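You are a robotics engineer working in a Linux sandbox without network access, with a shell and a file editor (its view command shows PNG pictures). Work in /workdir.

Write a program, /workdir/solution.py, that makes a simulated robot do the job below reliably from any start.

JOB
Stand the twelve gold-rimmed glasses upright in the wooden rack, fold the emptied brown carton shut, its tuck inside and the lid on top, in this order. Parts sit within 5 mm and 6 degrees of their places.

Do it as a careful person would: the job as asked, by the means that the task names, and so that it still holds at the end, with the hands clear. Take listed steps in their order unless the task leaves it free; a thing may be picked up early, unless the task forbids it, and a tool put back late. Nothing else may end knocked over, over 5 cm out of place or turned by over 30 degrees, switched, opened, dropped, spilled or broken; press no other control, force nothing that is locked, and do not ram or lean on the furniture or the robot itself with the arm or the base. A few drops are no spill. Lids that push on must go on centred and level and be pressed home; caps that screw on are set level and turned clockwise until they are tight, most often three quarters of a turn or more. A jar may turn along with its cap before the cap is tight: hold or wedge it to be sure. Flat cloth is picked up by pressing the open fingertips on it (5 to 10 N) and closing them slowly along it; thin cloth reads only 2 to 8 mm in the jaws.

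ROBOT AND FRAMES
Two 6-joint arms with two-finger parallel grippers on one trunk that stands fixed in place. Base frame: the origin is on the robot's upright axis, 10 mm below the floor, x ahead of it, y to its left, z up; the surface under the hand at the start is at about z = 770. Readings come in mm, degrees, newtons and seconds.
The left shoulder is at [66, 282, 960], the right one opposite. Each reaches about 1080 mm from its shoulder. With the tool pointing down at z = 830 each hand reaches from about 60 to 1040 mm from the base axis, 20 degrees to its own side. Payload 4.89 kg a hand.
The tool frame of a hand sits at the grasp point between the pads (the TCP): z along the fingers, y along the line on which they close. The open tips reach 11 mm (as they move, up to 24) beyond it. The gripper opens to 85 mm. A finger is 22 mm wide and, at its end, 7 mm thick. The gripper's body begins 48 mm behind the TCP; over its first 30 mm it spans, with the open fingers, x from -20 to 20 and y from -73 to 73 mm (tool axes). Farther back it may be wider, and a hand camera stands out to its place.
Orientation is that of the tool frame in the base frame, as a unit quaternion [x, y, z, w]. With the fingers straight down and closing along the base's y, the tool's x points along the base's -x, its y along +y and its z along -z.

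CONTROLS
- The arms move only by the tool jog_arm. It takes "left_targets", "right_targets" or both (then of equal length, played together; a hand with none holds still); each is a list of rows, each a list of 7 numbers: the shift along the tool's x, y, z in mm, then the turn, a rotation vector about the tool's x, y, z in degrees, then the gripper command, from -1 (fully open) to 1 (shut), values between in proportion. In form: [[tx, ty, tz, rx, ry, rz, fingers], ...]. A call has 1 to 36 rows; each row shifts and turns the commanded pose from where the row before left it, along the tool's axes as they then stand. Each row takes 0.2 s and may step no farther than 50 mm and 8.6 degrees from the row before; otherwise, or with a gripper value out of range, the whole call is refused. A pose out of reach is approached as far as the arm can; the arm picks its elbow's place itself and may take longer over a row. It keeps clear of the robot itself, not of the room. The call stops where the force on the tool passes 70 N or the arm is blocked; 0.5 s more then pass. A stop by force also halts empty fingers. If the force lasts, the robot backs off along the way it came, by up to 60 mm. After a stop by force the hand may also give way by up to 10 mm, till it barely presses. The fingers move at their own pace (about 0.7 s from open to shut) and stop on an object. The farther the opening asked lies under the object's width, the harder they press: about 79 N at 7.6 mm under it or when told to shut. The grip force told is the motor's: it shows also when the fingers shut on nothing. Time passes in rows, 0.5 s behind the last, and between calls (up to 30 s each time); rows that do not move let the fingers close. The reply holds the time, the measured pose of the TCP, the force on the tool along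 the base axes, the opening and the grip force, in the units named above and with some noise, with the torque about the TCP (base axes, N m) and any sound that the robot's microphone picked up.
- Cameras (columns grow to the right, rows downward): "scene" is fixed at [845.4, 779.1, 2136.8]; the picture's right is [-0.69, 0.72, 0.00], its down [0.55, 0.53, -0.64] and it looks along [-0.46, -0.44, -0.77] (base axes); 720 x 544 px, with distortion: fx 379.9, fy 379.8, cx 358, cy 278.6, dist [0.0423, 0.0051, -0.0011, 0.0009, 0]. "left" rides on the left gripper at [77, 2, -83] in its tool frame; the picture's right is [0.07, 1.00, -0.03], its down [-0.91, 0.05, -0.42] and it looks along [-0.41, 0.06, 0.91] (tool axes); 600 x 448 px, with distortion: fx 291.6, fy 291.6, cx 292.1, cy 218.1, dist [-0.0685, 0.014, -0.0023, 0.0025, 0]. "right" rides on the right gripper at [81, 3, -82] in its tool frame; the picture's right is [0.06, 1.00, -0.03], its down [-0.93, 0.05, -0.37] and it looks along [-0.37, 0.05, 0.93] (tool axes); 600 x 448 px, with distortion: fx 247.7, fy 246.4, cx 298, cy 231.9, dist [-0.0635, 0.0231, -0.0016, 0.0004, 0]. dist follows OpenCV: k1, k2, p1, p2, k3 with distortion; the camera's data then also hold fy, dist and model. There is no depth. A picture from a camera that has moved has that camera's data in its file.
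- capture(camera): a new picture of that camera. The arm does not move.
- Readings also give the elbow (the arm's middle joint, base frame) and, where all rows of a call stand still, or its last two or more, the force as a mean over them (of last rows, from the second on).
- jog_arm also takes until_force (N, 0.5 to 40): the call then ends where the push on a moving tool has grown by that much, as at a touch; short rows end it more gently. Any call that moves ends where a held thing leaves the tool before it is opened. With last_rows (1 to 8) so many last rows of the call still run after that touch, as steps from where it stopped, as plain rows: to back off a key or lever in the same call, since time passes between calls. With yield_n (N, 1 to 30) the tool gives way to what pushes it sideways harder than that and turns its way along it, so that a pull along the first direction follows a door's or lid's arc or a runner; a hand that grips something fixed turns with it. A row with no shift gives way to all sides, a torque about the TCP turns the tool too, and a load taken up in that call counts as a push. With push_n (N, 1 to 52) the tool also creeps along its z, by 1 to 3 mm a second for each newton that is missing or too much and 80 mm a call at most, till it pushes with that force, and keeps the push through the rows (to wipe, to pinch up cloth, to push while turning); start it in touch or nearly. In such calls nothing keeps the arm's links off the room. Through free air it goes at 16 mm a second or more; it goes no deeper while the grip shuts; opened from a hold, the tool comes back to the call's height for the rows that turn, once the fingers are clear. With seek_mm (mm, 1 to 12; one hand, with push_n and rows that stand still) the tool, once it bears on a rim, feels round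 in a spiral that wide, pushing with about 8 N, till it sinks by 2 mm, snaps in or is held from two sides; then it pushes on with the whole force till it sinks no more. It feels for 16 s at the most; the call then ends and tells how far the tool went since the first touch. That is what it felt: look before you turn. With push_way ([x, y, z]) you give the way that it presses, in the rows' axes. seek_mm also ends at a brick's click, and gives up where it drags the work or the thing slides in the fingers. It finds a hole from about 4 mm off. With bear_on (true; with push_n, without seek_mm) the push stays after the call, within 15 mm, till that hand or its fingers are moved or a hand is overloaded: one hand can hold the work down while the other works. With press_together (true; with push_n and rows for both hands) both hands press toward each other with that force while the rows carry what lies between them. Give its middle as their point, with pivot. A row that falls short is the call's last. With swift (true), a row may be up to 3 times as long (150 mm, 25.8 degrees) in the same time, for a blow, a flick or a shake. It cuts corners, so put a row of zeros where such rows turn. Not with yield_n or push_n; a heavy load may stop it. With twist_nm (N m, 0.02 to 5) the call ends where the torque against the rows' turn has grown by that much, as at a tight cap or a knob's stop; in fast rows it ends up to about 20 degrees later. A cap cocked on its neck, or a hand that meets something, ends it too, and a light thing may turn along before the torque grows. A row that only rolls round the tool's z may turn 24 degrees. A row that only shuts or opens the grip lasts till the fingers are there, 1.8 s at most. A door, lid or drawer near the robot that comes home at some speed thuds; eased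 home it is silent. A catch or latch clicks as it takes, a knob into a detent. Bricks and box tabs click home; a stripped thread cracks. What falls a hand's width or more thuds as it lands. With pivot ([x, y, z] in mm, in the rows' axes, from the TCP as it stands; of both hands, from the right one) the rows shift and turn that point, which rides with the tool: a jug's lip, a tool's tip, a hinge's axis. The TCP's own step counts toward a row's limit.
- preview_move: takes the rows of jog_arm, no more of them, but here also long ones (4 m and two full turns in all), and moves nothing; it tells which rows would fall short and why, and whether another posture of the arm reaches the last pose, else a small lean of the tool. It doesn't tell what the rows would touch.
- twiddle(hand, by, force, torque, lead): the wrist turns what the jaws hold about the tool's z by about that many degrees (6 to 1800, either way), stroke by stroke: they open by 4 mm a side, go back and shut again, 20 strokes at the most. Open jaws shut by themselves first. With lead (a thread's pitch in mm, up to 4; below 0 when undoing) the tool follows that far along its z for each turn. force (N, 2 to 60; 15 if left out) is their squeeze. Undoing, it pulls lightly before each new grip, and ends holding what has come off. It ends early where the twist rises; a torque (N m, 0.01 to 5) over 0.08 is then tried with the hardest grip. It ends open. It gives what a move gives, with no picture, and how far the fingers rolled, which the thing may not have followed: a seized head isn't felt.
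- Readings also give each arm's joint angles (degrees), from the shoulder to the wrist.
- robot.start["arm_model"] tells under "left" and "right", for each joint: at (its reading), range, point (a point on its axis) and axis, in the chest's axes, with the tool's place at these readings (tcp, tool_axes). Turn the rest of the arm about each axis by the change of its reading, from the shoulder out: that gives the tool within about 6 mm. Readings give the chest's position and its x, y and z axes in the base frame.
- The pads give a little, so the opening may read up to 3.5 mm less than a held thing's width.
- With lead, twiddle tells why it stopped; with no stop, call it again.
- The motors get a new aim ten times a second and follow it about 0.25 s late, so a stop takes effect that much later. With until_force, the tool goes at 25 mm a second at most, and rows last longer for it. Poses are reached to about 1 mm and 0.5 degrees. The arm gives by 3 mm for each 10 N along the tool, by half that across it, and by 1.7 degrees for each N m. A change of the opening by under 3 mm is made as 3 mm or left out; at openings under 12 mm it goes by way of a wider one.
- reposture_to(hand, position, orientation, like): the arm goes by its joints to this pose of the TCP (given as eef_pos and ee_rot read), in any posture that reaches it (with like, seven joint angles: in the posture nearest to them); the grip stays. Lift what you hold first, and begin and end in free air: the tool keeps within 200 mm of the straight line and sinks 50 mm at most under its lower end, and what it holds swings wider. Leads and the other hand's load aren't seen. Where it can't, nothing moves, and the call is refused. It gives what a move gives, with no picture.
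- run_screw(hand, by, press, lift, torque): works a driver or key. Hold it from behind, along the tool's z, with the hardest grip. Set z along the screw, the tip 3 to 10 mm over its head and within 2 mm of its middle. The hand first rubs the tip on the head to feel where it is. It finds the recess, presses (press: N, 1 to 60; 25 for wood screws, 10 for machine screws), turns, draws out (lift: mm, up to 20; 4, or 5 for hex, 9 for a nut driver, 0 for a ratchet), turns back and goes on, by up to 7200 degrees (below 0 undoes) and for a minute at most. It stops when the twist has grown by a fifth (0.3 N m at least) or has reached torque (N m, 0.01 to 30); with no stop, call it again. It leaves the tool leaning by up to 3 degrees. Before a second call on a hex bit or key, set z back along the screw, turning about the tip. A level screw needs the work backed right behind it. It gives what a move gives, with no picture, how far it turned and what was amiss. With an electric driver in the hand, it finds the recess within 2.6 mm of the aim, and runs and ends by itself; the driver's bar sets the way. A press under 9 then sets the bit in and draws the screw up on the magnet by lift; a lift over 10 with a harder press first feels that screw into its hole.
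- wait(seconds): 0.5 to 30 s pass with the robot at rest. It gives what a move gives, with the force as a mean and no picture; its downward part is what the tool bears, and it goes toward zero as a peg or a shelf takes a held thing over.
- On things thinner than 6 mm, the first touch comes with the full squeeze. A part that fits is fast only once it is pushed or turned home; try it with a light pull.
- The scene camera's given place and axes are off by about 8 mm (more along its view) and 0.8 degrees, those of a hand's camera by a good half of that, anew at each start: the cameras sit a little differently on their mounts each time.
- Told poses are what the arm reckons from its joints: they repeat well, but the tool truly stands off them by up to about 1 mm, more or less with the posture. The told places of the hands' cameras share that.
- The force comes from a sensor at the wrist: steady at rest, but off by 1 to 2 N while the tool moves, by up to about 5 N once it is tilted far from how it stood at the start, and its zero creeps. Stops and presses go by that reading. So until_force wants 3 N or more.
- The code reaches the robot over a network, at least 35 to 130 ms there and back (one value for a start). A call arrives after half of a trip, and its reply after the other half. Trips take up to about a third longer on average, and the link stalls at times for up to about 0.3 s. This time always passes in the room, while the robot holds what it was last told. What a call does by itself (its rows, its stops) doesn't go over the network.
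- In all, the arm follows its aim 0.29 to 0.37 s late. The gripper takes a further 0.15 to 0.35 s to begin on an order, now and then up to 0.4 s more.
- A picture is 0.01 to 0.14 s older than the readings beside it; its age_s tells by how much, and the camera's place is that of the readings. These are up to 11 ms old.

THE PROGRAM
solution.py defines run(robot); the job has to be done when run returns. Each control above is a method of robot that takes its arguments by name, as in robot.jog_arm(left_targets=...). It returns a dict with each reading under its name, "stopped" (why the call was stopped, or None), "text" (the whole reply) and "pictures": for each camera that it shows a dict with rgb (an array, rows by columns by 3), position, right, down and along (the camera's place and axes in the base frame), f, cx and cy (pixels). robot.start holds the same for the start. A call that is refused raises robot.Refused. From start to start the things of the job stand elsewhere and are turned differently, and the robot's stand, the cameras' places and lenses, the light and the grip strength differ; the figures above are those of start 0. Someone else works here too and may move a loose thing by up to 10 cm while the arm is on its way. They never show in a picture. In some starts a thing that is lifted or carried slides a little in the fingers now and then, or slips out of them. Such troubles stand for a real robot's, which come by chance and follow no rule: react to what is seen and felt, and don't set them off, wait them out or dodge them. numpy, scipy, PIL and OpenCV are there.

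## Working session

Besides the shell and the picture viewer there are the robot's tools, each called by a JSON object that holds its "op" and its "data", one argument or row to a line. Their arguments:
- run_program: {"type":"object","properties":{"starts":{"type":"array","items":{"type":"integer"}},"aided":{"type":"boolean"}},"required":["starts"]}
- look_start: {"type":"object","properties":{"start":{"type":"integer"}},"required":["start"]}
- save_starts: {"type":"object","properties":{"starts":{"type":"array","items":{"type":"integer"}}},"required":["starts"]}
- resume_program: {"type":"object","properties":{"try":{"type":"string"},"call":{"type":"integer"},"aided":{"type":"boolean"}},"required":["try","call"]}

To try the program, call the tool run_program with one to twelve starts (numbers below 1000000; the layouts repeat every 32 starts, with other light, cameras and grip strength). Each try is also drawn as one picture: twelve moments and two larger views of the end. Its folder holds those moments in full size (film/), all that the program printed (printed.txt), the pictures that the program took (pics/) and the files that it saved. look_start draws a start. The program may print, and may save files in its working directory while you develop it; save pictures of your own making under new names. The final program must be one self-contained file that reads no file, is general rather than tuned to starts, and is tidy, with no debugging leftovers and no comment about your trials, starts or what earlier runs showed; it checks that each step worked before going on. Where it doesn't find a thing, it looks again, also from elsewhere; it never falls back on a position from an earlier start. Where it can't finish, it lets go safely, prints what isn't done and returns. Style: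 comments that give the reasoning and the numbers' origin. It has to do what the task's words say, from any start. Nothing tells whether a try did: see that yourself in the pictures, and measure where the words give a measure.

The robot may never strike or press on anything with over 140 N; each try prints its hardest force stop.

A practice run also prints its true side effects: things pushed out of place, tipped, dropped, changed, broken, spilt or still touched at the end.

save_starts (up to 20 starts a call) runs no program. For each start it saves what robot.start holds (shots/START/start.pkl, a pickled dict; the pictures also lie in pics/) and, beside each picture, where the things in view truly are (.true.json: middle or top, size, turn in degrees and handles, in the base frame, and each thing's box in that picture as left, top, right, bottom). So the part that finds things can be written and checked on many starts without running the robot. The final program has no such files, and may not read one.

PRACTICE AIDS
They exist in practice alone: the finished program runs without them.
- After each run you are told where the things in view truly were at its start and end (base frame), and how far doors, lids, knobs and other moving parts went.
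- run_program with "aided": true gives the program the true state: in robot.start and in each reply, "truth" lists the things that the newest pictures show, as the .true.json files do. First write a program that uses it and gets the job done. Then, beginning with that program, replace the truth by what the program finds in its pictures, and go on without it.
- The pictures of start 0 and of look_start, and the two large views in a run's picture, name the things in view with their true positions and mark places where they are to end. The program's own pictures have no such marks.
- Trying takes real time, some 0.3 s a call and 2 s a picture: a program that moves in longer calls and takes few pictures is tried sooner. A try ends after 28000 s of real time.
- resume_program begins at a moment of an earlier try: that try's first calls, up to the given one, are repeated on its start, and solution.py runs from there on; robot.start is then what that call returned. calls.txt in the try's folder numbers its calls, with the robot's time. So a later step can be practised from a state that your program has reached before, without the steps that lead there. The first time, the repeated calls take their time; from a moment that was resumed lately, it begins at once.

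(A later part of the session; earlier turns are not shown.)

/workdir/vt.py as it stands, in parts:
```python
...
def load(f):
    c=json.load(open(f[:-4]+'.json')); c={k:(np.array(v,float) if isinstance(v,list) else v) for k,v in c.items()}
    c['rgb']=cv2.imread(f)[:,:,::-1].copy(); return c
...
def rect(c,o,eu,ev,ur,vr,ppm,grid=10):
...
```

```bash
cd /workdir && cat vt.py off.py kin.py up.py
```

```text
import numpy as np, cv2, json, pickle, glob
from scipy.spatial.transform import Rotation as Rot
def load(f):
    c=json.load(open(f[:-4]+'.json')); c={k:(np.array(v,float) if isinstance(v,list) else v) for k,v in c.items()}
    c['rgb']=cv2.imread(f)[:,:,::-1].copy(); return c
def project(c,P):
    P=np.asarray(P,float); d=(P-c['position'])@np.column_stack([c['right'],c['down'],c['along']])
    x=d[...,0]/d[...,2];y=d[...,1]/d[...,2];r2=x*x+y*y;k1,k2,p1,p2,k3=c['dist']
    g=1+r2*(k1+r2*(k2+r2*k3))
    return np.stack([c['f']*(x*g+2*p1*x*y+p2*(r2+2*x*x))+c['cx'],c['fy']*(y*g+p1*(r2+2*y*y)+2*p2*x*y)+c['cy']],-1)
def rect(c,o,eu,ev,ur,vr,ppm,grid=10):
    u=np.arange(ur[0],ur[1],1/ppm);v=np.arange(vr[0],vr[1],1/ppm)
    P=np.array(o,float)+u[:,None,None]*np.array(eu)+v[None,:,None]*np.array(ev)
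    m=project(c,P).astype(np.float32)
    im=cv2.remap(c['rgb'][:,:,::-1].copy(),m[...,0],m[...,1],cv2.INTER_CUBIC)
    if grid:
        for a in range(int(np.ceil(ur[0]/grid))*grid,int(ur[1]),grid):
            i=int((a-ur[0])*ppm); cv2.putText(im,str(a),(0,i+4),0,0.35,(0,255,255))
            for b in range(int(np.ceil(vr[0]/grid))*grid,int(vr[1]),grid):
                j=int((b-vr[0])*ppm); im[i,max(0,j-2):j+3]=(0,255,0); im[max(0,i-2):i+3,j]=(0,255,0)
        for b in range(int(np.ceil(vr[0]/grid))*grid,int(vr[1]),grid): cv2.putText(im,str(b),(int((b-vr[0])*ppm)-10,10),0,0.35,(0,255,255))
    return im
import builtins,os
src=open('/workdir/lib.py').read().replace("LOG=open('log.txt','w')","import sys;LOG=sys.stdout")
exec(src); exec(open('/workdir/kin.py').read())
def shot(s):
    st=pickle.load(open(f'/workdir/shots/{s}/start.pkl','rb'));th={}
    for c in ['scene','left','right']:
        for t in json.load(open(f'/workdir/shots/{s}/pics/000_{c}.true.json'))['things']: th[t['name'],tuple(t['centre'])]=t
    return st,list(th.values())
def links(K,q):
    x,R,P,A=K.fk(q); E=P[2]+A[2]*((P[1]-P[2])@A[2])
    return dict(upper=(P[1],E),elbow=(E,P[2]),fore=(P[2],P[3]),w1=(P[3],P[4]),w2=(P[4],P[5]),w3=(P[5],x-R[:,2]*60),cam=(x+R@[77,0,-83],x+R@[77,0,-100]))
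def segd(a,b):
    t=np.linspace(0,1,25)[:,None]; A=a[0]+t*(a[1]-a[0]); B=b[0]+t*(b[1]-b[0]); return np.linalg.norm(A[:,None]-B,axis=2).min()
def solve(K,st,h,p,R):
    q=np.array(st[h+'_joint angles'])[[0,1,3,4,5,6]]; p0=np.array(st[h+'_eef_pos']); a=split(Rot.from_quat(st[h+'_ee_rot']).as_matrix()); e=split(R)
    for t in np.linspace(0,1,8)[1:]: q,ok=K.ik(p0+t*(np.array(p)-p0),join(a+t*(e-a)),q)
    return q,ok
class Kin:
    def __init__(s,start,h):
        m=start['arm_model'][h]; k=[0,1,3,4,5,6]
        s.at=np.radians(m['at'])[k]; s.rng=np.array(m['range'])[k]; s.pt=np.array(m['point'])[k]+start['chest position']; s.ax=np.array([unit(m['axis'][i]) for i in k])
        s.tcp=np.array(m['tcp'])+start['chest position']; s.R=Rot.from_matrix(np.array(m['tool_axes']).T).as_matrix()
    def fk(s,q):
        R=np.eye(3);t=np.zeros(3);P=[];A=[]
        Rs=Rot.from_rotvec(s.ax*(np.radians(q)-s.at)[:,None]).as_matrix()
        for i in range(6):
            P.append(R@s.pt[i]+t);A.append(R@s.ax[i])
            t=t+R@(s.pt[i]-Rs[i]@s.pt[i]);R=R@Rs[i]
        return R@s.tcp+t,R@s.R,np.array(P),np.array(A)
    def ik(s,p,R,q):
        q=np.array(q,float)
        for it in range(60):
            x,Q,P,A=s.fk(q)
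            e=np.r_[(p-x)/300,Rot.from_matrix(R@Q.T).as_rotvec()]
            if np.linalg.norm(e)<1e-3: return q,True
            J=np.vstack([np.cross(A,x-P).T/300,A.T])
            dq=np.degrees(np.linalg.solve(J.T@J+1e-3*np.eye(6),J.T@e))
            q+=dq*min(1,15/np.abs(dq).max()); q[2]=max(q[2],2)
        return q,False
import cv2,sys,numpy as np
# usage: up.py out scale cols files...   (file may have :x0,y0,x1,y1)
out,s,cols=sys.argv[1],float(sys.argv[2]),int(sys.argv[3])
ims=[]
for f in sys.argv[4:]:
    c=None
    if ':' in f: f,c=f.split(':')
    im=cv2.imread(f)
    if c:
        x0,y0,x1,y1=map(int,c.split(',')); im=im[y0:y1,x0:x1]
    im=cv2.resize(im,None,fx=s,fy=s,interpolation=cv2.INTER_CUBIC if s>=1 else cv2.INTER_AREA)
    cv2.putText(im,'/'.join(f.split('/')[-3::2])[:-4],(3,12),0,0.4,(0,255,255),1)
    ims.append(im)
H=max(i.shape[0] for i in ims);W=max(i.shape[1] for i in ims)
rows=(len(ims)+cols-1)//cols
M=np.zeros((H*rows,W*cols,3),np.uint8)
for k,i in enumerate(ims): M[k//cols*H:k//cols*H+i.shape[0],k%cols*W:k%cols*W+i.shape[1]]=i
cv2.imwrite('/workdir/v/'+out+'.png',M)
```

```bash
cd /workdir && ls && cat lib.py && cat e6.py
```

```text
e1.py
e10.py
e11.py
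e12.py
e13.py
e14.py
e15.py
e16.py
e17.py
e18.py
e19.py
e2.py
e20.py
e21.py
e22.py
e23.py
e24.py
e25.py
e26.py
e3.py
e4.py
e5.py
e6.py
e7.py
e8.py
e8b.py
e9.py
hd.py
kin.py
l2.sh
lg.sh
lib.py
off.py
pics
pre.py
runs
shots
solution.py
start0
summ.py
t1.py
t2.py
t3.py
up.py
v
vt.py
import numpy as np, cv2, json, pickle
from scipy.spatial.transform import Rotation as Rot, Slerp
np.set_printoptions(precision=2,suppress=True,linewidth=200)
LOG=open('log.txt','w')
def print(*a,_p=print): _p(*a,file=LOG,flush=True)
def unit(v):
    v=np.asarray(v,float); return v/np.linalg.norm(v)
def frame(z,x):
    z=unit(z); x=np.asarray(x,float); x=unit(x-z*(x@z)); return np.column_stack([x,np.cross(z,x),z])
def rz(d): return Rot.from_euler('z',d,degrees=True).as_matrix()
def ry(d): return Rot.from_euler('y',d,degrees=True).as_matrix()
def rx(d): return Rot.from_euler('x',d,degrees=True).as_matrix()
DOWN=frame([0,0,-1],[-1,0,0]); Z=np.array([0,0,1.])
def G(gap): return float(np.clip(1-2*gap/85.,-1,1))
class Bot:
    def __init__(s,robot):
        s.r=robot; s.last=robot.start; s.g={h:G(robot.start[h+'_finger_gap']) for h in('left','right')}
        s.cmd={h:s.pose(h) for h in ('left','right')}
        s.cam={'left':(np.array([76.6,3,-83.2]),np.array([[0.0712,-0.9071,-0.4149],[0.9968,0.0501,0.0612],[-0.0347,-0.418,0.9078]])),'right':(np.array([81,3.1,-81.2]),np.array([[0.0612,-0.9276,-0.3687],[0.9977,0.0461,0.0494],[-0.0288,-0.3709,0.9282]]))}
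        s.n=0
    def pose(s,h):
        return np.array(s.last[h+'_eef_pos'],float), Rot.from_quat(s.last[h+'_ee_rot']).as_matrix()
    def path(s,h,wps,step=45,turn=8):
        p,R=s.cmd[h]; out=[]
        for w in wps:
            q,Q=np.array(w[0],float),w[1]
            if len(w)>2 and w[2] is not None: s.g[h]=w[2]
            a,e=split(R),split(Q); p0=p
            n=max(1,int(np.ceil(np.linalg.norm(q-p)/step)))
            while True:
                Rs=[R]+[join(a+(e-a)*(i+1)/n) for i in range(n)]
                rv=[Rot.from_matrix(A.T@B).as_rotvec(degrees=True) for A,B in zip(Rs,Rs[1:])]
                m=np.linalg.norm(rv,axis=1).max()
                if m<=turn: break
                n=max(n+1,int(n*m/turn))
            if n==1 and abs(e[2]-a[2])>180: raise Exception('wrap')
            d=(q-p)/n
            for i in range(n):
                row=[float(x) for x in(*(R.T@d),*rv[i],s.g[h])]; R=Rs[i+1]; p=p+d
                out.append((row,p,R))
        return out
    def go(s,h,wps,step=45,turn=8,tag='',**kw):
        P=s.path(h,wps,step,turn)
        for i in range(0,len(P),36):
            ch=P[i:i+36]
            s.last=s.r.jog_arm(**{h+'_targets':[c[0] for c in ch]},**kw)
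            if s.last['stopped']:
                import re
                m=re.search(r'row (\d+)',s.last['stopped'])
                if m and "row's line" in s.last['stopped']:
                    k=int(m.group(1))-1; a=s.cmd[h] if k==0 else ch[k-1][1:]; e=ch[k][1:]
                    d=e[0]-a[0]; t=(s.pose(h)[0]-a[0])@d/max(d@d,1e-9)
                    s.cmd[h]=(a[0]+t*d,a[1]@Rot.from_rotvec(np.clip(t,0,1)*Rot.from_matrix(a[1].T@e[1]).as_rotvec()).as_matrix())
                else: s.cmd[h]=s.pose(h)
                break
            s.cmd[h]=ch[-1][1:]
            if 'out of reach' in s.last['text']: s.show(h,'REACH'); raise Exception('reach')
        s.show(h,tag or 'go'); return s.last
    def campose(s,h,eye,target,up):
        eye=np.array(eye,float)
        z=unit(np.array(target,float)-eye); d=-np.array(up,float); d=unit(d-z*(d@z)); C=np.column_stack([np.cross(d,z),d,z])
        t,K=s.cam[h]; R=Rot.from_matrix(C@K.T).as_matrix()
        return eye-R@t,R
    def still(s,h,n=2,g=None,tag='still',**kw):
        if g is not None: s.g[h]=g
        s.last=s.r.jog_arm(**{h+'_targets':[[0,0,0,0,0,0,float(s.g[h])]]*n},**kw)
        s.show(h,tag); return s.last
    def show(s,h,tag=''):
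        l=s.last; p,R=s.pose(h)
        print(tag,h[0],'t',l['t'],p,'e',p-s.cmd[h][0],Rot.from_matrix(R@s.cmd[h][1].T).as_rotvec(degrees=True).round(1),'F',l.get(h+'_mean force',l[h+'_force']),'gap',l[h+'_finger_gap'],l[h+'_grasp_force'],l['stopped'] or '',{k:v for k,v in l.items() if k not in s.r.start and k not in('truth','pictures') and 'allow' not in k and 'mean' not in k} or '')
    def cap(s,c):
        r=s.r.capture(camera=c); s.truth=r.get('truth',[]); s.n+=1
        pickle.dump({'pic':r['pictures'][c],'truth':s.truth,'last':{k:v for k,v in s.last.items() if k not in('pictures','truth')},'cmd':s.cmd},open(f'cap{s.n:03d}_{c}.pkl','wb'))
        return r
    def moved(s,hinges=False):
        old=[t['centre'] for t in s.r.start.get('truth',[])]
        for t in s.truth:
            if 'brown' in t['name'] and 'now' in t:
                if hinges: print('    ',t['name'][13:],t['now'],t['pivot'],t['centre'])
            elif min([np.linalg.norm(np.array(t['centre'])-o) for o in old]+[9])>1.5 and any(k in t['name'] for k in('gold','brown','rack')): print('    ',t['name'][-6:],t['centre'],t.get('tilt'),t.get('yaw'))
def carton_truth(tr):
    g=np.array([t['centre'] for t in tr if 'gold' in t['name']]); c=g.mean(0)
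    ct=[t for t in tr if t['name']=='brown carton'][0]
    R=rz(ct['yaw']+90); l=(g-c)@R
    ij=np.column_stack([np.round(l[:,0]/(ct['size'][1]/3.1)),np.round(l[:,1]/(ct['size'][0]/4.03)-.5)+.5])
    A=np.linalg.lstsq(ij,(g-c)[:,:2],rcond=None)[0]
    yaw=np.degrees(np.arctan2(A[0,1]-2*A[1,0],A[0,0]+2*A[1,1]))
    return c,yaw,np.linalg.norm(A,axis=1),ct['foot_top_z']
def tip(g): return 11+np.sqrt(57.5**2-(g/2-5.5)**2)-44
def split(R):
    z=R[:,2]; ax=np.cross(-Z,z); n=np.linalg.norm(ax); sw=ax/max(n,1e-9)*np.degrees(np.arctan2(n,-z[2]))
    T=Rot.from_rotvec(-sw,degrees=True).as_matrix()@R@DOWN.T
    return np.array([sw[0],sw[1],np.degrees(np.arctan2(T[1,0],T[0,0]))])
def join(v): return Rot.from_rotvec([v[0],v[1],0],degrees=True).as_matrix()@rz(v[2])@DOWN
def lean(az,th): return rz(az+180)@ry(th)@DOWN
def sync(b,h): b.cmd[h]=b.pose(h)
def hinge(b,cams=('left',),full=False):
    T={}
    for c in cams:
        b.cap(c); T.update({t['name'][13:]:t for t in b.truth if 'brown' in t['name']})
    print('   #',b.n,' | '.join((f"{k} {t['now']}"+(f" {t['pivot']} {t['centre']}" if full else '') if 'now' in t else f"{t['centre']} {t['yaw']} {t['tilt']}") for k,t in sorted(T.items())))
    return T
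def run(robot):
    b=Bot(robot); L,Rt='left','right'
    c,yaw,pitch,(z0,z1)=carton_truth(robot.start['truth']); sc=pitch[1]/51.3; GH=63.3*sc; z1=c[2]+GH/2
    T={t['name']:t for t in robot.start['truth']}; c0=np.array(T['brown carton']['centre']); y0=T['brown carton']['yaw']
    def cap(h,tag=''):
        b.cap(h); print('CAP',b.n,h,tag)
        for t in b.truth:
            if 'gold' not in t['name']:
                if t['name'] in T and 'size' in t and np.linalg.norm(np.subtract(t['centre'],T[t['name']]['centre']))>1.5: print('MOVED',t['name'],T[t['name']]['centre'],T[t['name']]['yaw'],t['centre'],t['yaw'])
                T[t['name']]=t
    def near(p):
        g=sorted([t for t in b.truth if 'gold' in t['name']],key=lambda t:np.linalg.norm(t['centre']-p))
        if not g: print('NOGLASS'); return None
        d=np.array(g[0]['centre'])-p
        print('  glass off',d,'tilt',g[0]['tilt'],'ODD' if np.linalg.norm(d)>3 else ''); return g[0]
    def cell(i,j,z):
        dy=T['brown carton']['yaw']-y0; dc=T['brown carton']['centre']-c0
        if np.linalg.norm(dc)<1.5: dc=0
        if abs(dy)<1.5: dy=0
        return np.array([*(c+dc+rz(yaw+dy)@[pitch[0]*(i-1),pitch[1]*(j-1.5),0])[:2],z])
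    def pocket(i,j):
        rk=T['wooden glass rack']; P=np.array(rk['centre'])+rz(rk['yaw']+90)@[62*sc*(i-1),62*sc*(j-1.5),0]; P[2]=z0+18*sc; return P
    b.go(L,[b.campose(L,[620,220,1200],[740,200,760],[-1,0,0])]); cap(L,'survey')
    b.go(Rt,[b.campose(Rt,[580,-150,1200],[700,-120,760],[-1,0,0])]); cap(Rt,'survey')
    C=cell(1,1.5,z1); K=pocket(1,1.5)
    b.go(Rt,[([450,-300,1000],DOWN)])
    for h,O,views in((L,C,[(-20,0,0),(-20,0,80),(10,0,-60),(35,0,-135)]),(Rt,K,[(-20,0,0),(-20,0,-80),(10,0,60),(35,0,135)])):
        for ln,_,az in views:
            R=rz(az)@ry(ln)@DOWN; t,Kc=b.cam[h]; ray=R@Kc@unit([0,-0.22,1])
            b.go(h,[(O-ray*(250 if h==L else 270)-R@t,R)]); print(b.last[h+'_joint angles']); cap(h,'calib')
        b.go(h,[([500,300,1000],DOWN) if h==L else ([480,-200,1000],rz(-90)@DOWN)])
    P=sorted([(i,j) for i in range(3) for j in range(4)],key=lambda k:-np.linalg.norm(pocket(*k)[:2]-[60,420]))
    PR=sorted(P[:6],key=lambda k:-np.linalg.norm(pocket(*k)[:2]-[60,-420])); PL=P[6:]
    cells=[(i,j) for i in (2,1,0) for j in range(4)]
    b.go(Rt,[([420,-350,1000],rz(-90)@DOWN)])
    for (i,j),pk in zip([k for k in cells if sum(k)%2==1],PL):
        print('UP',i,j,pk)
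        R=rz(yaw)@DOWN
        b.go(L,[(cell(i,j,z1+60),R,G(3))]); cap(L,'over')
        b.go(L,[(cell(i,j,z1+27),R)]);b.go(L,[(cell(i,j,z1-6),R)],step=5,until_force=4)
        b.still(L,1,G(45.8*sc-28)); foot=R.T@(cell(i,j,z1-GH)-b.pose(L)[0])
        b.go(L,[(b.cmd[L][0]+[0,0,GH+12],R)],step=12)
        b.go(L,[(np.r_[pocket(*pk)[:2],b.cmd[L][0][2]],R)]); cap(L,'carry'); near(b.pose(L)[0]+R@foot+Z*GH/2)
        b.go(L,[(pocket(*pk)+[0,0,6]-R@foot,R)],step=20); cap(L,'hover'); g=near(pocket(*pk)+[0,0,GH*.5+6])
        b.go(L,[(pocket(*pk)+[0,0,-18]-R@foot,R)],step=3,until_force=4); print('sunk',pocket(*pk)[2]-(b.pose(L)[0]+R@foot)[2])
        b.still(L,1,1); b.go(L,[(b.cmd[L][0]+[0,0,70],R)],step=20); cap(L,'placed'); near(pocket(*pk)+[0,0,GH*.5-10])
    for (i,j),pk in zip([(0,0),(0,2),(1,1),(1,3),(2,2),(2,0)],PR):
        print('FLIP',i,j,pk)
        R=lean(yaw-44,45); off=R@[-11,0,tip(39)]; W=39*sc; d=rz(yaw-44)@[1,0,0]; n=np.cross(Z,d)
        b.go(L,[(cell(i,j,z1+60)-off,R,G(W+4)),(cell(i,j,z1+35)-off,R)]); cap(L,'over')
        b.go(L,[(cell(i,j,z1+3)-off,R),(cell(i,j,z1-1)-off,R),(cell(i,j,z1-5)-off,R),(cell(i,j,z1-5)-off,R,G(W+.3))])
        p=cell(i,j,z1-11*sc-4)-off
        b.go(L,[(p,R)]+[(p+1.5*v,R) for v in (d,-d,n,-n,0*d)]+[(p,R,G(W-6))],step=3.1)
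        p=b.pose(L)[0]; print('depth',round(z1-(p+off)[2],1),round(b.last['left_finger_gap']/sc,1))
        rel=p-cell(i,j,z1); hgt=GH+5 if i==2 else 3
        b.go(L,[(p+[0,0,hgt],R),(p+[0,0,hgt],R),(cell(.5,j,z1+hgt)+rel,R),(cell(.5,j,z1+hgt)+rel,R),(cell(.5,j,z1+1)+rel,R),(cell(.5,j,z1+1)+rel,R,G(W+5))],step=12)
        R=lean(yaw-85,30); off=R@[-11,0,tip(41)]+rz(yaw-85)@[5,0,0]
        b.go(L,[(b.cmd[L][0]+[0,0,15],b.cmd[L][1]),(cell(.5,j,z1+10)-off,R,G(W+14))]); cap(L,'regrip'); near(cell(.5,j,z1-GH/2))
        b.go(L,[(cell(.5,j,z1-22)-off,R),(cell(.5,j,z1-22)-off,R,G(W-5))],step=10)
        gc=R.T@(cell(.5,j,z1-GH/2)-b.pose(L)[0])
        b.go(L,[(b.cmd[L][0]+[0,0,GH+20],R)],step=15); cap(L,'lifted'); near(b.pose(L)[0]+R@gc)
        up=5; a=rx(-up)@[0,-1,0]; H=np.array([440,20,z0+125])
        R1=lean(90,30); R2=rx(-90-up)@R1
        b.go(L,[(H+[0,0,20]-rx(-60)@R1@gc,rx(-60)@R1),(H-R2@gc,R2)])
        RR=rx(-20)@frame(-a,Z)
        b.go(Rt,[(H+a*(GH/2)-RR[:,2]*60,RR,G(60))]); cap(Rt,'offer'); g=near(H)
        if g is None or np.linalg.norm(g['centre']-H)>15:
            print('LOST'); cap('scene'); b.moved(); b.go(Rt,[([430,-250,1000],rz(-90)@DOWN)]); continue
        H=np.array(g['centre'])
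        b.go(Rt,[(H+a*(GH/2)-RR[:,2]*5,RR)],step=15)
        b.still(Rt,1,G(45*sc-7)); b.still(L,1,G(W+14))
        b.go(L,[(b.cmd[L][0]-R2[:,2]*50,R2),([520,300,980],DOWN)])
        q=b.pose(Rt)[0]; foot=RR.T@(H-a*GH/2-q)
        RD=rz(T['wooden glass rack']['yaw']+90+45)@ry(-20)@DOWN
        b.go(Rt,[(H+[0,-50,50],rz(-90)@ry(-20)@DOWN),(pocket(*pk)+[0,0,GH+10]-RD@foot,RD)]); cap(Rt,'carry'); near(pocket(*pk)+[0,0,GH*1.5+10])
        b.go(Rt,[(pocket(*pk)+[0,0,6]-RD@foot,RD)],step=20); cap(Rt,'hover'); g=near(pocket(*pk)+[0,0,GH*.5+6])
        b.go(Rt,[(pocket(*pk)+[0,0,-18]-RD@foot,RD)],step=3,until_force=4); print('sunk',pocket(*pk)[2]-(b.pose(Rt)[0]+RD@foot)[2])
        b.still(Rt,1,G(45*sc+9)); b.go(Rt,[(b.cmd[Rt][0]+[0,0,90],RD)]); cap(Rt,'placed'); near(pocket(*pk)+[0,0,GH*.5-10])
        b.go(Rt,[([430,-250,1000],rz(-90)@DOWN)])
    b.go(L,[b.campose(L,C+[-100,0,260],C+[20,0,0],[-1,0,0])+(-1,)]); cap(L,'empty'); cap('scene'); b.moved(True)
```

```bash
cd /workdir && cat e12.py e13.py e14.py hd.py && cat vt.py off.py up.py lg.sh l2.sh
```

```text
def run(robot):
    b=Bot(robot); L,Rt='left','right'; b.g[L]=G(33); W=39; GH=63.3; z0=769; yaw=-1.4; sc=1
    def P(u,v,z): return np.array([796,147,769])+rz(-1.4)@[u,v,z]
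    def near(p):
        g=sorted([t for t in b.truth if 'gold' in t['name']],key=lambda t:np.linalg.norm(t['centre']-p))
        d=np.array(g[0]['centre'])-p; print('  glass off',d,'tilt',g[0]['tilt']); return g[0]
    p,R=b.cmd[L]; p=p-[0,0,2.8]; b.cmd[L]=(p,R)
    q=p+P(-120,-25.6,0)-P(52.8,-77,0)
    b.go(L,[(p+[0,0,74],R)]*2+[(q+[0,0,74],R)]*2+[(q+[0,0,2],R),(q+[0,0,2],R,G(50))],step=15); 
    S=P(-120,-25.6,65.3)
    R=lean(yaw-85,30); off=R@[-11,0,tip(41)]+rz(yaw-85)@[5,0,0]
    b.go(L,[(b.cmd[L][0]+[0,0,15],b.cmd[L][1]),(S+10*Z-off,R,G(W+14))]); sync(b,L); b.cap(L); near(S-Z*GH/2)
    b.go(L,[(S-22*Z-off,R),(S-22*Z-off,R,G(W-5))],step=10)
    gc=R.T@(S-Z*GH/2-b.pose(L)[0])
    b.go(L,[(b.cmd[L][0]+[0,0,40],R)],step=15)
    up=5; a=rx(-up)@[0,-1,0]; H=np.array([440,20,z0+125])
    R1=lean(90,30); R2=rx(-90-up)@R1
    b.go(L,[(H+[0,0,20]-rx(-60)@R1@gc,rx(-60)@R1),(H-R2@gc,R2)])
    RR=rx(-20)@frame(-a,Z)
    b.go(Rt,[(H+a*(GH/2)-RR[:,2]*60,RR,G(60))]); sync(b,Rt); b.cap(Rt); g=near(H)
    H=np.array(g['centre'])
    b.go(Rt,[(H+a*(GH/2)-RR[:,2]*5,RR)],step=15)
    b.still(Rt,1,G(45*sc-7)); b.still(L,1,G(W+14))
    b.go(L,[(b.cmd[L][0]-R2[:,2]*50,R2),([520,300,980],DOWN)])
    q=b.pose(Rt)[0]; foot=RR.T@(H-a*GH/2-q)
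    RD=rz(16+45)@ry(-20)@DOWN; pk=np.array([694,-105,z0+18])+rz(16)@[-62.5,-62.5*1.5,0]
    b.go(Rt,[(H+[0,-50,50],rz(-90)@ry(-20)@DOWN),(pk+[0,0,GH+10]-RD@foot,RD)]); sync(b,Rt)
    b.go(Rt,[(pk+[0,0,6]-RD@foot,RD)],step=20)
    b.go(Rt,[(pk+[0,0,-18]-RD@foot,RD)],step=3,until_force=4); print('sunk',pk[2]-(b.pose(Rt)[0]+RD@foot)[2])
    b.still(Rt,1,G(45*sc+9)); b.go(Rt,[(b.cmd[Rt][0]+[0,0,90],RD)])
    b.go(Rt,[([700,-130,920],lean(75,58),-1)]); sync(b,Rt); b.still(L,1,-1)
    hinge(b,(Rt,),True)
def run(robot):
    b=Bot(robot); L,Rt='left','right'; yaw=-1.4; C=np.array([796.5,147,769.])
    def P(u,v,z): return C+rz(yaw)@[u,v,z]
    def e(a): return np.array([-np.cos(np.radians(a)),np.sin(np.radians(a))])
    def Q(w,v=0): return P(w[0],v,w[1])
    RR=rz(yaw)@join([30,-30,0]); g=0
    b.go(Rt,[([560,-100,980],rz(-80)@DOWN),([450,-100,950],RR,G(g))])
    F0=np.array([-81.5,2]); B0=np.array([81.5,2])
    def TT(a,f): return F0+66*e(a)+53*e(a+f)
    def pinch(a,f=0): return Q(TT(a,f)+31*e(a+f+90),70),rz(yaw)@ry(a+f)@rz(-90)@DOWN
    p,R=pinch(0); RL=R
    b.go(L,[(p+60*Z,R,G(40))]); sync(b,L)
    b.go(L,[(p,R),(p,R,1)],step=15)
    C+=[-110,20,0]
    b.go(L,[pinch(3)],step=12); b.still(L,3)
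    b.go(L,[pinch(x) for x in np.linspace(4,72,18)])
    V=np.array([[a*x,c*y,z] for x,y,z in((11,6.5,24),(7.5,13.5,18)) for a in(-1,1) for c in(-1,1)])@RR.T
    def corner(w,x,v=-35):
        n=rz(yaw)@[-1,0,0] if x<0 else Z
        return Q(w,v)-V[np.argmin(V@n)],RR
    p=corner(F0+76*e(55),-11)[0]
    b.go(Rt,[(p+[-70,0,60],RR),(p+[-40,0,0],RR)]); sync(b,Rt); hinge(b,(Rt,),True)
    b.go(Rt,[corner(F0+76*e(a),-11) for a in (55,62,70)],step=15); b.still(Rt,3)
    p,R=b.cmd[L]; b.go(L,[(p,R,G(30)),(p-45*R[:,2],R),(P(53,51.3,65+24+30),RL,1)]); sync(b,L); hinge(b,(L,Rt)); b.still(Rt,3)
    b.go(L,[(P(53,51.3,65+24+4),RL)]); b.go(L,[(P(53,51.3,65+24-8),RL)],step=2,until_force=6); b.still(L,4,push_n=8,bear_on=True)
    def arc(a):
        n=e(a-90); n3=rz(yaw)@[n[0],0,n[1]]; x=-11*np.clip((118-a)/20,-1,1)
        return corner(F0+76*e(a),x)
    for a,z in ((70,80),(80,89),(89,96),(96,104),(104,110)):
        b.go(Rt,[corner(F0+79*e(x),-11) for x in np.linspace(a,z,4)]); b.still(Rt,3); hinge(b,(L,Rt))
    b.go(Rt,[corner(np.array([-50,76]),11)],step=4); b.still(Rt,3); hinge(b,(L,Rt))
    b.go(Rt,[corner(np.array([-50,62]),11)],step=2,until_force=8); b.still(Rt,4,push_n=10); print(b.last['text'][-300:]); hinge(b,(L,Rt),True)
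    sync(b,Rt); p=b.cmd[Rt][0]
    for k in (6,14): b.go(Rt,[(p+k*Z,RR)],step=2); b.still(Rt,3); hinge(b,(L,Rt))
def run(robot):
    b=Bot(robot); L,Rt='left','right'; yaw=-1.4; C=np.array([694.3,166,769.]); b.g={L:1,Rt:1}
    def P(u,v,z): return C+rz(yaw)@[u,v,z]
    def e(a): return np.array([-np.cos(np.radians(a)),np.sin(np.radians(a))])
    def Q(w,v=0): return P(w[0],v,w[1])
    RR=rz(yaw)@join([30,-30,0]); RL=rz(yaw-90)@DOWN; B0=np.array([81.5,2])
    H=np.array([[a*x,c*y,z] for x,y,z in((11,6.5,24),(7.5,13.5,18)) for a in(-1,1) for c in(-1,1)])
    def on(R,w,n,v):
        V=H@R.T; return Q(w,v)-V[np.argmin(V@rz(yaw)@[n[0],0,n[1]])],R
    b.cmd[Rt]=(b.cmd[Rt][0]-2*Z,b.cmd[Rt][1])
    b.go(Rt,[on(RR,[-50,70],[0,1],-35),on(RR,[-67,69.5],[0,1],-35)],step=5); b.still(Rt,4,push_n=8,push_way=[float(x) for x in RR.T@-Z],bear_on=True)
    b.go(L,[(b.cmd[L][0]+130*Z+[30,0,0],RL)]); sync(b,L)
    T=hinge(b,(L,Rt),True); a0=49
    def lid(a,l): return on(RL,B0+68*e(90+a)+97*e(l+a),e(l+a+90),40)
    p=lid(a0,75)[0]
    b.go(L,[(np.r_[p[:2],769+225],RL),(p,RL)])
    b.go(L,[lid(a0,l) for l in np.linspace(75,30,8)]); b.still(L,3); hinge(b,(L,))
    b.go(L,[lid(a0,l) for l in np.linspace(30,45,8)]); b.still(L,3); hinge(b,(L,))
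    b.go(L,[lid(a0,l) for l in np.linspace(45,0,8)]); b.still(L,3); hinge(b,(L,))
    b.go(L,[lid(a,0) for a in np.linspace(a0,20,8)]); b.still(L,3); hinge(b,(L,))
    b.go(L,[lid(a,0) for a in np.linspace(20,2,8)]); b.still(L,3); hinge(b,(L,))
    b.still(L,5,push_n=8); hinge(b,(L,Rt),True); sync(b,L); p=b.cmd[L][0]
    for k in (6,16): b.go(L,[(p+k*Z,RL)],step=2); b.still(L,3); hinge(b,(L,))
yaw=-2.0; C=np.array([686.3,164,769.])
def P(u,v,z): return C+rz(yaw)@[u,v,z]
def e(a): return np.array([-np.cos(np.radians(a)),np.sin(np.radians(a))])
def Q(w,v=0): return P(w[0],v,w[1])
RR=rz(yaw)@join([30,-30,0]); RL=rz(yaw-90)@DOWN; B0=np.array([81.5,2]); F0=np.array([-81.5,2]); L,Rt='left','right'
H=np.array([[a*x,c*y,z] for x,y,z in((11,6.5,24),(7.5,13.5,18)) for a in(-1,1) for c in(-1,1)])
def on(R,w,n,v):
    V=H@R.T; return Q(w,v)-V[np.argmin(V@rz(yaw)@[n[0],0,n[1]])],R
def lid(a,l): return on(RL,B0+68*e(90+a)+97*e(l+a),e(l+a+90),40)
import numpy as np, cv2, json, pickle, glob
from scipy.spatial.transform import Rotation as Rot
def load(f):
    c=json.load(open(f[:-4]+'.json')); c={k:(np.array(v,float) if isinstance(v,list) else v) for k,v in c.items()}
    c['rgb']=cv2.imread(f)[:,:,::-1].copy(); return c
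def project(c,P):
    P=np.asarray(P,float); d=(P-c['position'])@np.column_stack([c['right'],c['down'],c['along']])
    x=d[...,0]/d[...,2];y=d[...,1]/d[...,2];r2=x*x+y*y;k1,k2,p1,p2,k3=c['dist']
    g=1+r2*(k1+r2*(k2+r2*k3))
    return np.stack([c['f']*(x*g+2*p1*x*y+p2*(r2+2*x*x))+c['cx'],c['fy']*(y*g+p1*(r2+2*y*y)+2*p2*x*y)+c['cy']],-1)
def rect(c,o,eu,ev,ur,vr,ppm,grid=10):
    u=np.arange(ur[0],ur[1],1/ppm);v=np.arange(vr[0],vr[1],1/ppm)
    P=np.array(o,float)+u[:,None,None]*np.array(eu)+v[None,:,None]*np.array(ev)
    m=project(c,P).astype(np.float32)
    im=cv2.remap(c['rgb'][:,:,::-1].copy(),m[...,0],m[...,1],cv2.INTER_CUBIC)
    if grid:
        for a in range(int(np.ceil(ur[0]/grid))*grid,int(ur[1]),grid):
            i=int((a-ur[0])*ppm); cv2.putText(im,str(a),(0,i+4),0,0.35,(0,255,255))
            for b in range(int(np.ceil(vr[0]/grid))*grid,int(vr[1]),grid):
                j=int((b-vr[0])*ppm); im[i,max(0,j-2):j+3]=(0,255,0); im[max(0,i-2):i+3,j]=(0,255,0)
        for b in range(int(np.ceil(vr[0]/grid))*grid,int(vr[1]),grid): cv2.putText(im,str(b),(int((b-vr[0])*ppm)-10,10),0,0.35,(0,255,255))
    return im
import builtins,os
src=open('/workdir/lib.py').read().replace("LOG=open('log.txt','w')","import sys;LOG=sys.stdout")
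exec(src); exec(open('/workdir/kin.py').read())
def shot(s):
    st=pickle.load(open(f'/workdir/shots/{s}/start.pkl','rb'));th={}
    for c in ['scene','left','right']:
        for t in json.load(open(f'/workdir/shots/{s}/pics/000_{c}.true.json'))['things']: th[t['name'],tuple(t['centre'])]=t
    return st,list(th.values())
def links(K,q):
    x,R,P,A=K.fk(q); E=P[2]+A[2]*((P[1]-P[2])@A[2])
    return dict(upper=(P[1],E),elbow=(E,P[2]),fore=(P[2],P[3]),w1=(P[3],P[4]),w2=(P[4],P[5]),w3=(P[5],x-R[:,2]*60),cam=(x+R@[77,0,-83],x+R@[77,0,-100]))
def segd(a,b):
    t=np.linspace(0,1,25)[:,None]; A=a[0]+t*(a[1]-a[0]); B=b[0]+t*(b[1]-b[0]); return np.linalg.norm(A[:,None]-B,axis=2).min()
def solve(K,st,h,p,R):
    q=np.array(st[h+'_joint angles'])[[0,1,3,4,5,6]]; p0=np.array(st[h+'_eef_pos']); a=split(Rot.from_quat(st[h+'_ee_rot']).as_matrix()); e=split(R)
    for t in np.linspace(0,1,8)[1:]: q,ok=K.ik(p0+t*(np.array(p)-p0),join(a+t*(e-a)),q)
    return q,ok
import cv2,sys,numpy as np
# usage: up.py out scale cols files...   (file may have :x0,y0,x1,y1)
out,s,cols=sys.argv[1],float(sys.argv[2]),int(sys.argv[3])
ims=[]
for f in sys.argv[4:]:
    c=None
    if ':' in f: f,c=f.split(':')
    im=cv2.imread(f)
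    if c:
        x0,y0,x1,y1=map(int,c.split(',')); im=im[y0:y1,x0:x1]
    im=cv2.resize(im,None,fx=s,fy=s,interpolation=cv2.INTER_CUBIC if s>=1 else cv2.INTER_AREA)
    cv2.putText(im,'/'.join(f.split('/')[-3::2])[:-4],(3,12),0,0.4,(0,255,255),1)
    ims.append(im)
H=max(i.shape[0] for i in ims);W=max(i.shape[1] for i in ims)
rows=(len(ims)+cols-1)//cols
M=np.zeros((H*rows,W*cols,3),np.uint8)
for k,i in enumerate(ims): M[k//cols*H:k//cols*H+i.shape[0],k%cols*W:k%cols*W+i.shape[1]]=i
cv2.imwrite('/workdir/v/'+out+'.png',M)
D=$1; grep -v "^go\|^still\|^CAP\|^\[" $D/log.txt | cut -c1-250 | tr '\n' ';' | sed 's/FLIP/\nFLIP/g; s/UP/\nUP/g; s/  */ /g; s/glass off//g; s/\(\.[0-9]\)[0-9]*/\1/g; s/tilt //g'; echo; grep "stopped" $D/log.txt | grep -v "as much as" | cut -c1-200
D=$(ls -d runs/*|tail -1); cat $D/log.txt | sed 's/\.0\b//g; s/  */ /g; s/ e \[[^]]*\] \[[^]]*\]//' | cut -c1-${1:-400}; echo $D; tail -1 $D/calls.txt
```

View /workdir/start0/pics/000_scene.png

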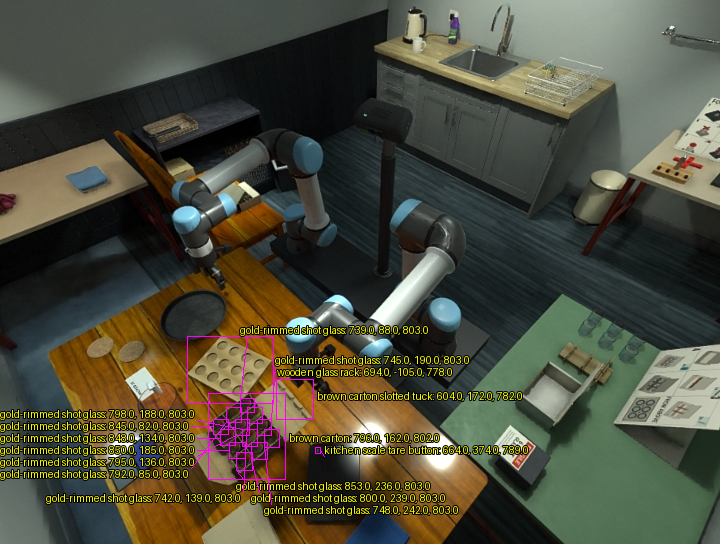

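View /workdir/start0/pics/000_left.png

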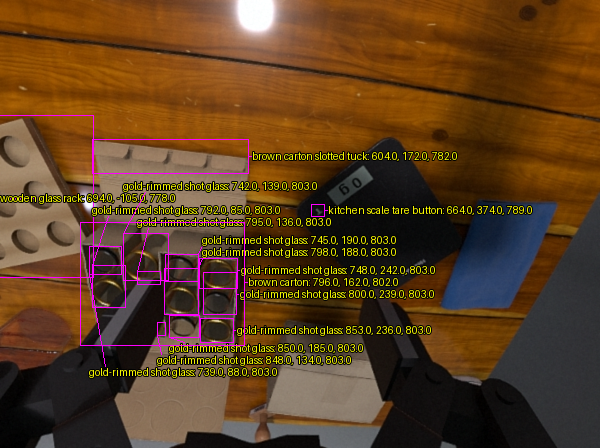

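```bash
cd /workdir && cat shots/0/pics/000_left.true.json | head -c 6000; echo; ls runs/031_start0 runs/031_start0/film; cat kin.py
```

```text
{"time_s": 0.0, "things": [{"name": "wooden glass rack", "centre": [694.0, -105.0, 778.0], "size": [255.0, 193.0, 18.0], "yaw": -74.0, "tilt": 0, "foot_top_z": [769.0, 787.0], "box": [-26, 115, 93, 277]}, {"name": "gold-rimmed shot glass", "centre": [853.0, 236.0, 803.0], "size": [46.0, 46.0, 63.0], "yaw": -93.0, "tilt": 0, "foot_top_z": [771.0, 835.0], "box": [200, 318, 233, 342]}, {"name": "gold-rimmed shot glass", "centre": [850.0, 185.0, 803.0], "size": [46.0, 46.0, 63.0], "yaw": -93.0, "tilt": 180, "foot_top_z": [771.0, 835.0], "box": [169, 315, 199, 337]}, {"name": "gold-rimmed shot glass", "centre": [848.0, 134.0, 803.0], "size": [46.0, 46.0, 63.0], "yaw": -93.0, "tilt": 0, "foot_top_z": [771.0, 835.0], "box": [157, 322, 165, 335]}, {"name": "gold-rimmed shot glass", "centre": [845.0, 82.0, 803.0], "size": [46.0, 46.0, 63.0], "yaw": -93.0, "tilt": 180, "foot_top_z": [771.0, 835.0]}, {"name": "gold-rimmed shot glass", "centre": [800.0, 239.0, 803.0], "size": [46.0, 46.0, 63.0], "yaw": -93.0, "tilt": 180, "foot_top_z": [771.0, 835.0], "box": [203, 272, 236, 314]}, {"name": "gold-rimmed shot glass", "centre": [798.0, 188.0, 803.0], "size": [46.0, 46.0, 63.0], "yaw": -93.0, "tilt": 0, "foot_top_z": [771.0, 835.0], "box": [164, 268, 198, 314]}, {"name": "gold-rimmed shot glass", "centre": [795.0, 136.0, 803.0], "size": [46.0, 46.0, 63.0], "yaw": -93.0, "tilt": 180, "foot_top_z": [771.0, 835.0], "box": [137, 271, 160, 284]}, {"name": "gold-rimmed shot glass", "centre": [792.0, 85.0, 803.0], "size": [46.0, 46.0, 63.0], "yaw": -93.0, "tilt": 0, "foot_top_z": [771.0, 835.0], "box": [92, 265, 125, 307]}, {"name": "gold-rimmed shot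 glass", "centre": [748.0, 242.0, 803.0], "size": [46.0, 46.0, 63.0], "yaw": -93.0, "tilt": 0, "foot_top_z": [771.0, 835.0], "box": [199, 258, 237, 288]}, {"name": "gold-rimmed shot glass", "centre": [745.0, 190.0, 803.0], "size": [46.0, 46.0, 63.0], "yaw": -93.0, "tilt": 180, "foot_top_z": [771.0, 835.0], "box": [165, 254, 198, 281]}, {"name": "gold-rimmed shot glass", "centre": [742.0, 139.0, 803.0], "size": [46.0, 46.0, 63.0], "yaw": -93.0, "tilt": 0, "foot_top_z": [771.0, 835.0], "box": [123, 233, 168, 280]}, {"name": "gold-rimmed shot glass", "centre": [739.0, 88.0, 803.0], "size": [46.0, 46.0, 63.0], "yaw": -93.0, "tilt": 180, "foot_top_z": [771.0, 835.0], "box": [89, 246, 121, 274]}, {"name": "brown carton", "centre": [796.0, 162.0, 802.0], "size": [207.0, 164.0, 65.0], "yaw": -93.0, "tilt": 0, "foot_top_z": [769.0, 835.0], "box": [80, 222, 244, 345]}, {"name": "kitchen scale tare button", "centre": [664.0, 374.0, 789.0], "handles": [[664.0, 374.0, 790.0]], "moves": "slides", "axis": [0.0, 0.0, -1.0], "now": -0.0, "shut_open": [0.0, 2.0], "box": [311, 204, 324, 216]}, {"name": "brown carton slotted tuck", "centre": [604.0, 172.0, 782.0], "moves": "turns", "axis": [0.05, 1.0, 0.0], "pivot": [597.0, 173.0, 774.0], "now": 40.0, "shut_open": [0.0, 80.0], "box": [92, 139, 248, 173]}]}
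runs/031_start0:
calls.txt
cap001_right.pkl
cap002_right.pkl
cap003_left.pkl
cap004_right.pkl
cap005_left.pkl
cap006_right.pkl
cap007_left.pkl
cap008_right.pkl
film
film.png
log.txt
pics
printed.txt
solution.py

runs/031_start0/film:
00_612s.png
01_612s.png
02_647s.png
03_647s.png
04_647s.png
05_682s.png
06_682s.png
07_726s.png
08_726s.png
09_726s.png
10_726s.png
11_726s.png
class Kin:
    def __init__(s,start,h):
        m=start['arm_model'][h]; k=[0,1,3,4,5,6]
        s.at=np.radians(m['at'])[k]; s.rng=np.array(m['range'])[k]; s.pt=np.array(m['point'])[k]+start['chest position']; s.ax=np.array([unit(m['axis'][i]) for i in k])
        s.tcp=np.array(m['tcp'])+start['chest position']; s.R=Rot.from_matrix(np.array(m['tool_axes']).T).as_matrix()
    def fk(s,q):
        R=np.eye(3);t=np.zeros(3);P=[];A=[]
        Rs=Rot.from_rotvec(s.ax*(np.radians(q)-s.at)[:,None]).as_matrix()
        for i in range(6):
            P.append(R@s.pt[i]+t);A.append(R@s.ax[i])
            t=t+R@(s.pt[i]-Rs[i]@s.pt[i]);R=R@Rs[i]
        return R@s.tcp+t,R@s.R,np.array(P),np.array(A)
    def ik(s,p,R,q):
        q=np.array(q,float)
        for it in range(60):
            x,Q,P,A=s.fk(q)
            e=np.r_[(p-x)/300,Rot.from_matrix(R@Q.T).as_rotvec()]
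            if np.linalg.norm(e)<1e-3: return q,True
            J=np.vstack([np.cross(A,x-P).T/300,A.T])
            dq=np.degrees(np.linalg.solve(J.T@J+1e-3*np.eye(6),J.T@e))
            q+=dq*min(1,15/np.abs(dq).max()); q[2]=max(q[2],2)
        return q,False
```

```bash
cd /workdir && cat > t4.py <<'E'
import vt,cv2,numpy as np,sys
for name,rng in (('lay0',range(0,16)),('lay1',range(16,32))):
    ims=[]
    for s in rng:
        c=vt.load(f'shots/{s}/pics/000_scene.png')
        im=vt.rect(c,[0,0,775],[-1,0,0],[0,-1,0],(-1250,-330),(-700,520),0.36,0)
        im=np.clip(255*(im/255.)**0.7,0,255).astype(np.uint8)
        cv2.putText(im,str(s),(3,16),0,0.6,(0,255,255),2); ims.append(im)
    cv2.imwrite(f'v/{name}.png',np.vstack([np.hstack(ims[i:i+4]) for i in range(0,16,4)]))
E
python3 t4.py
```

```text
(no output)
```

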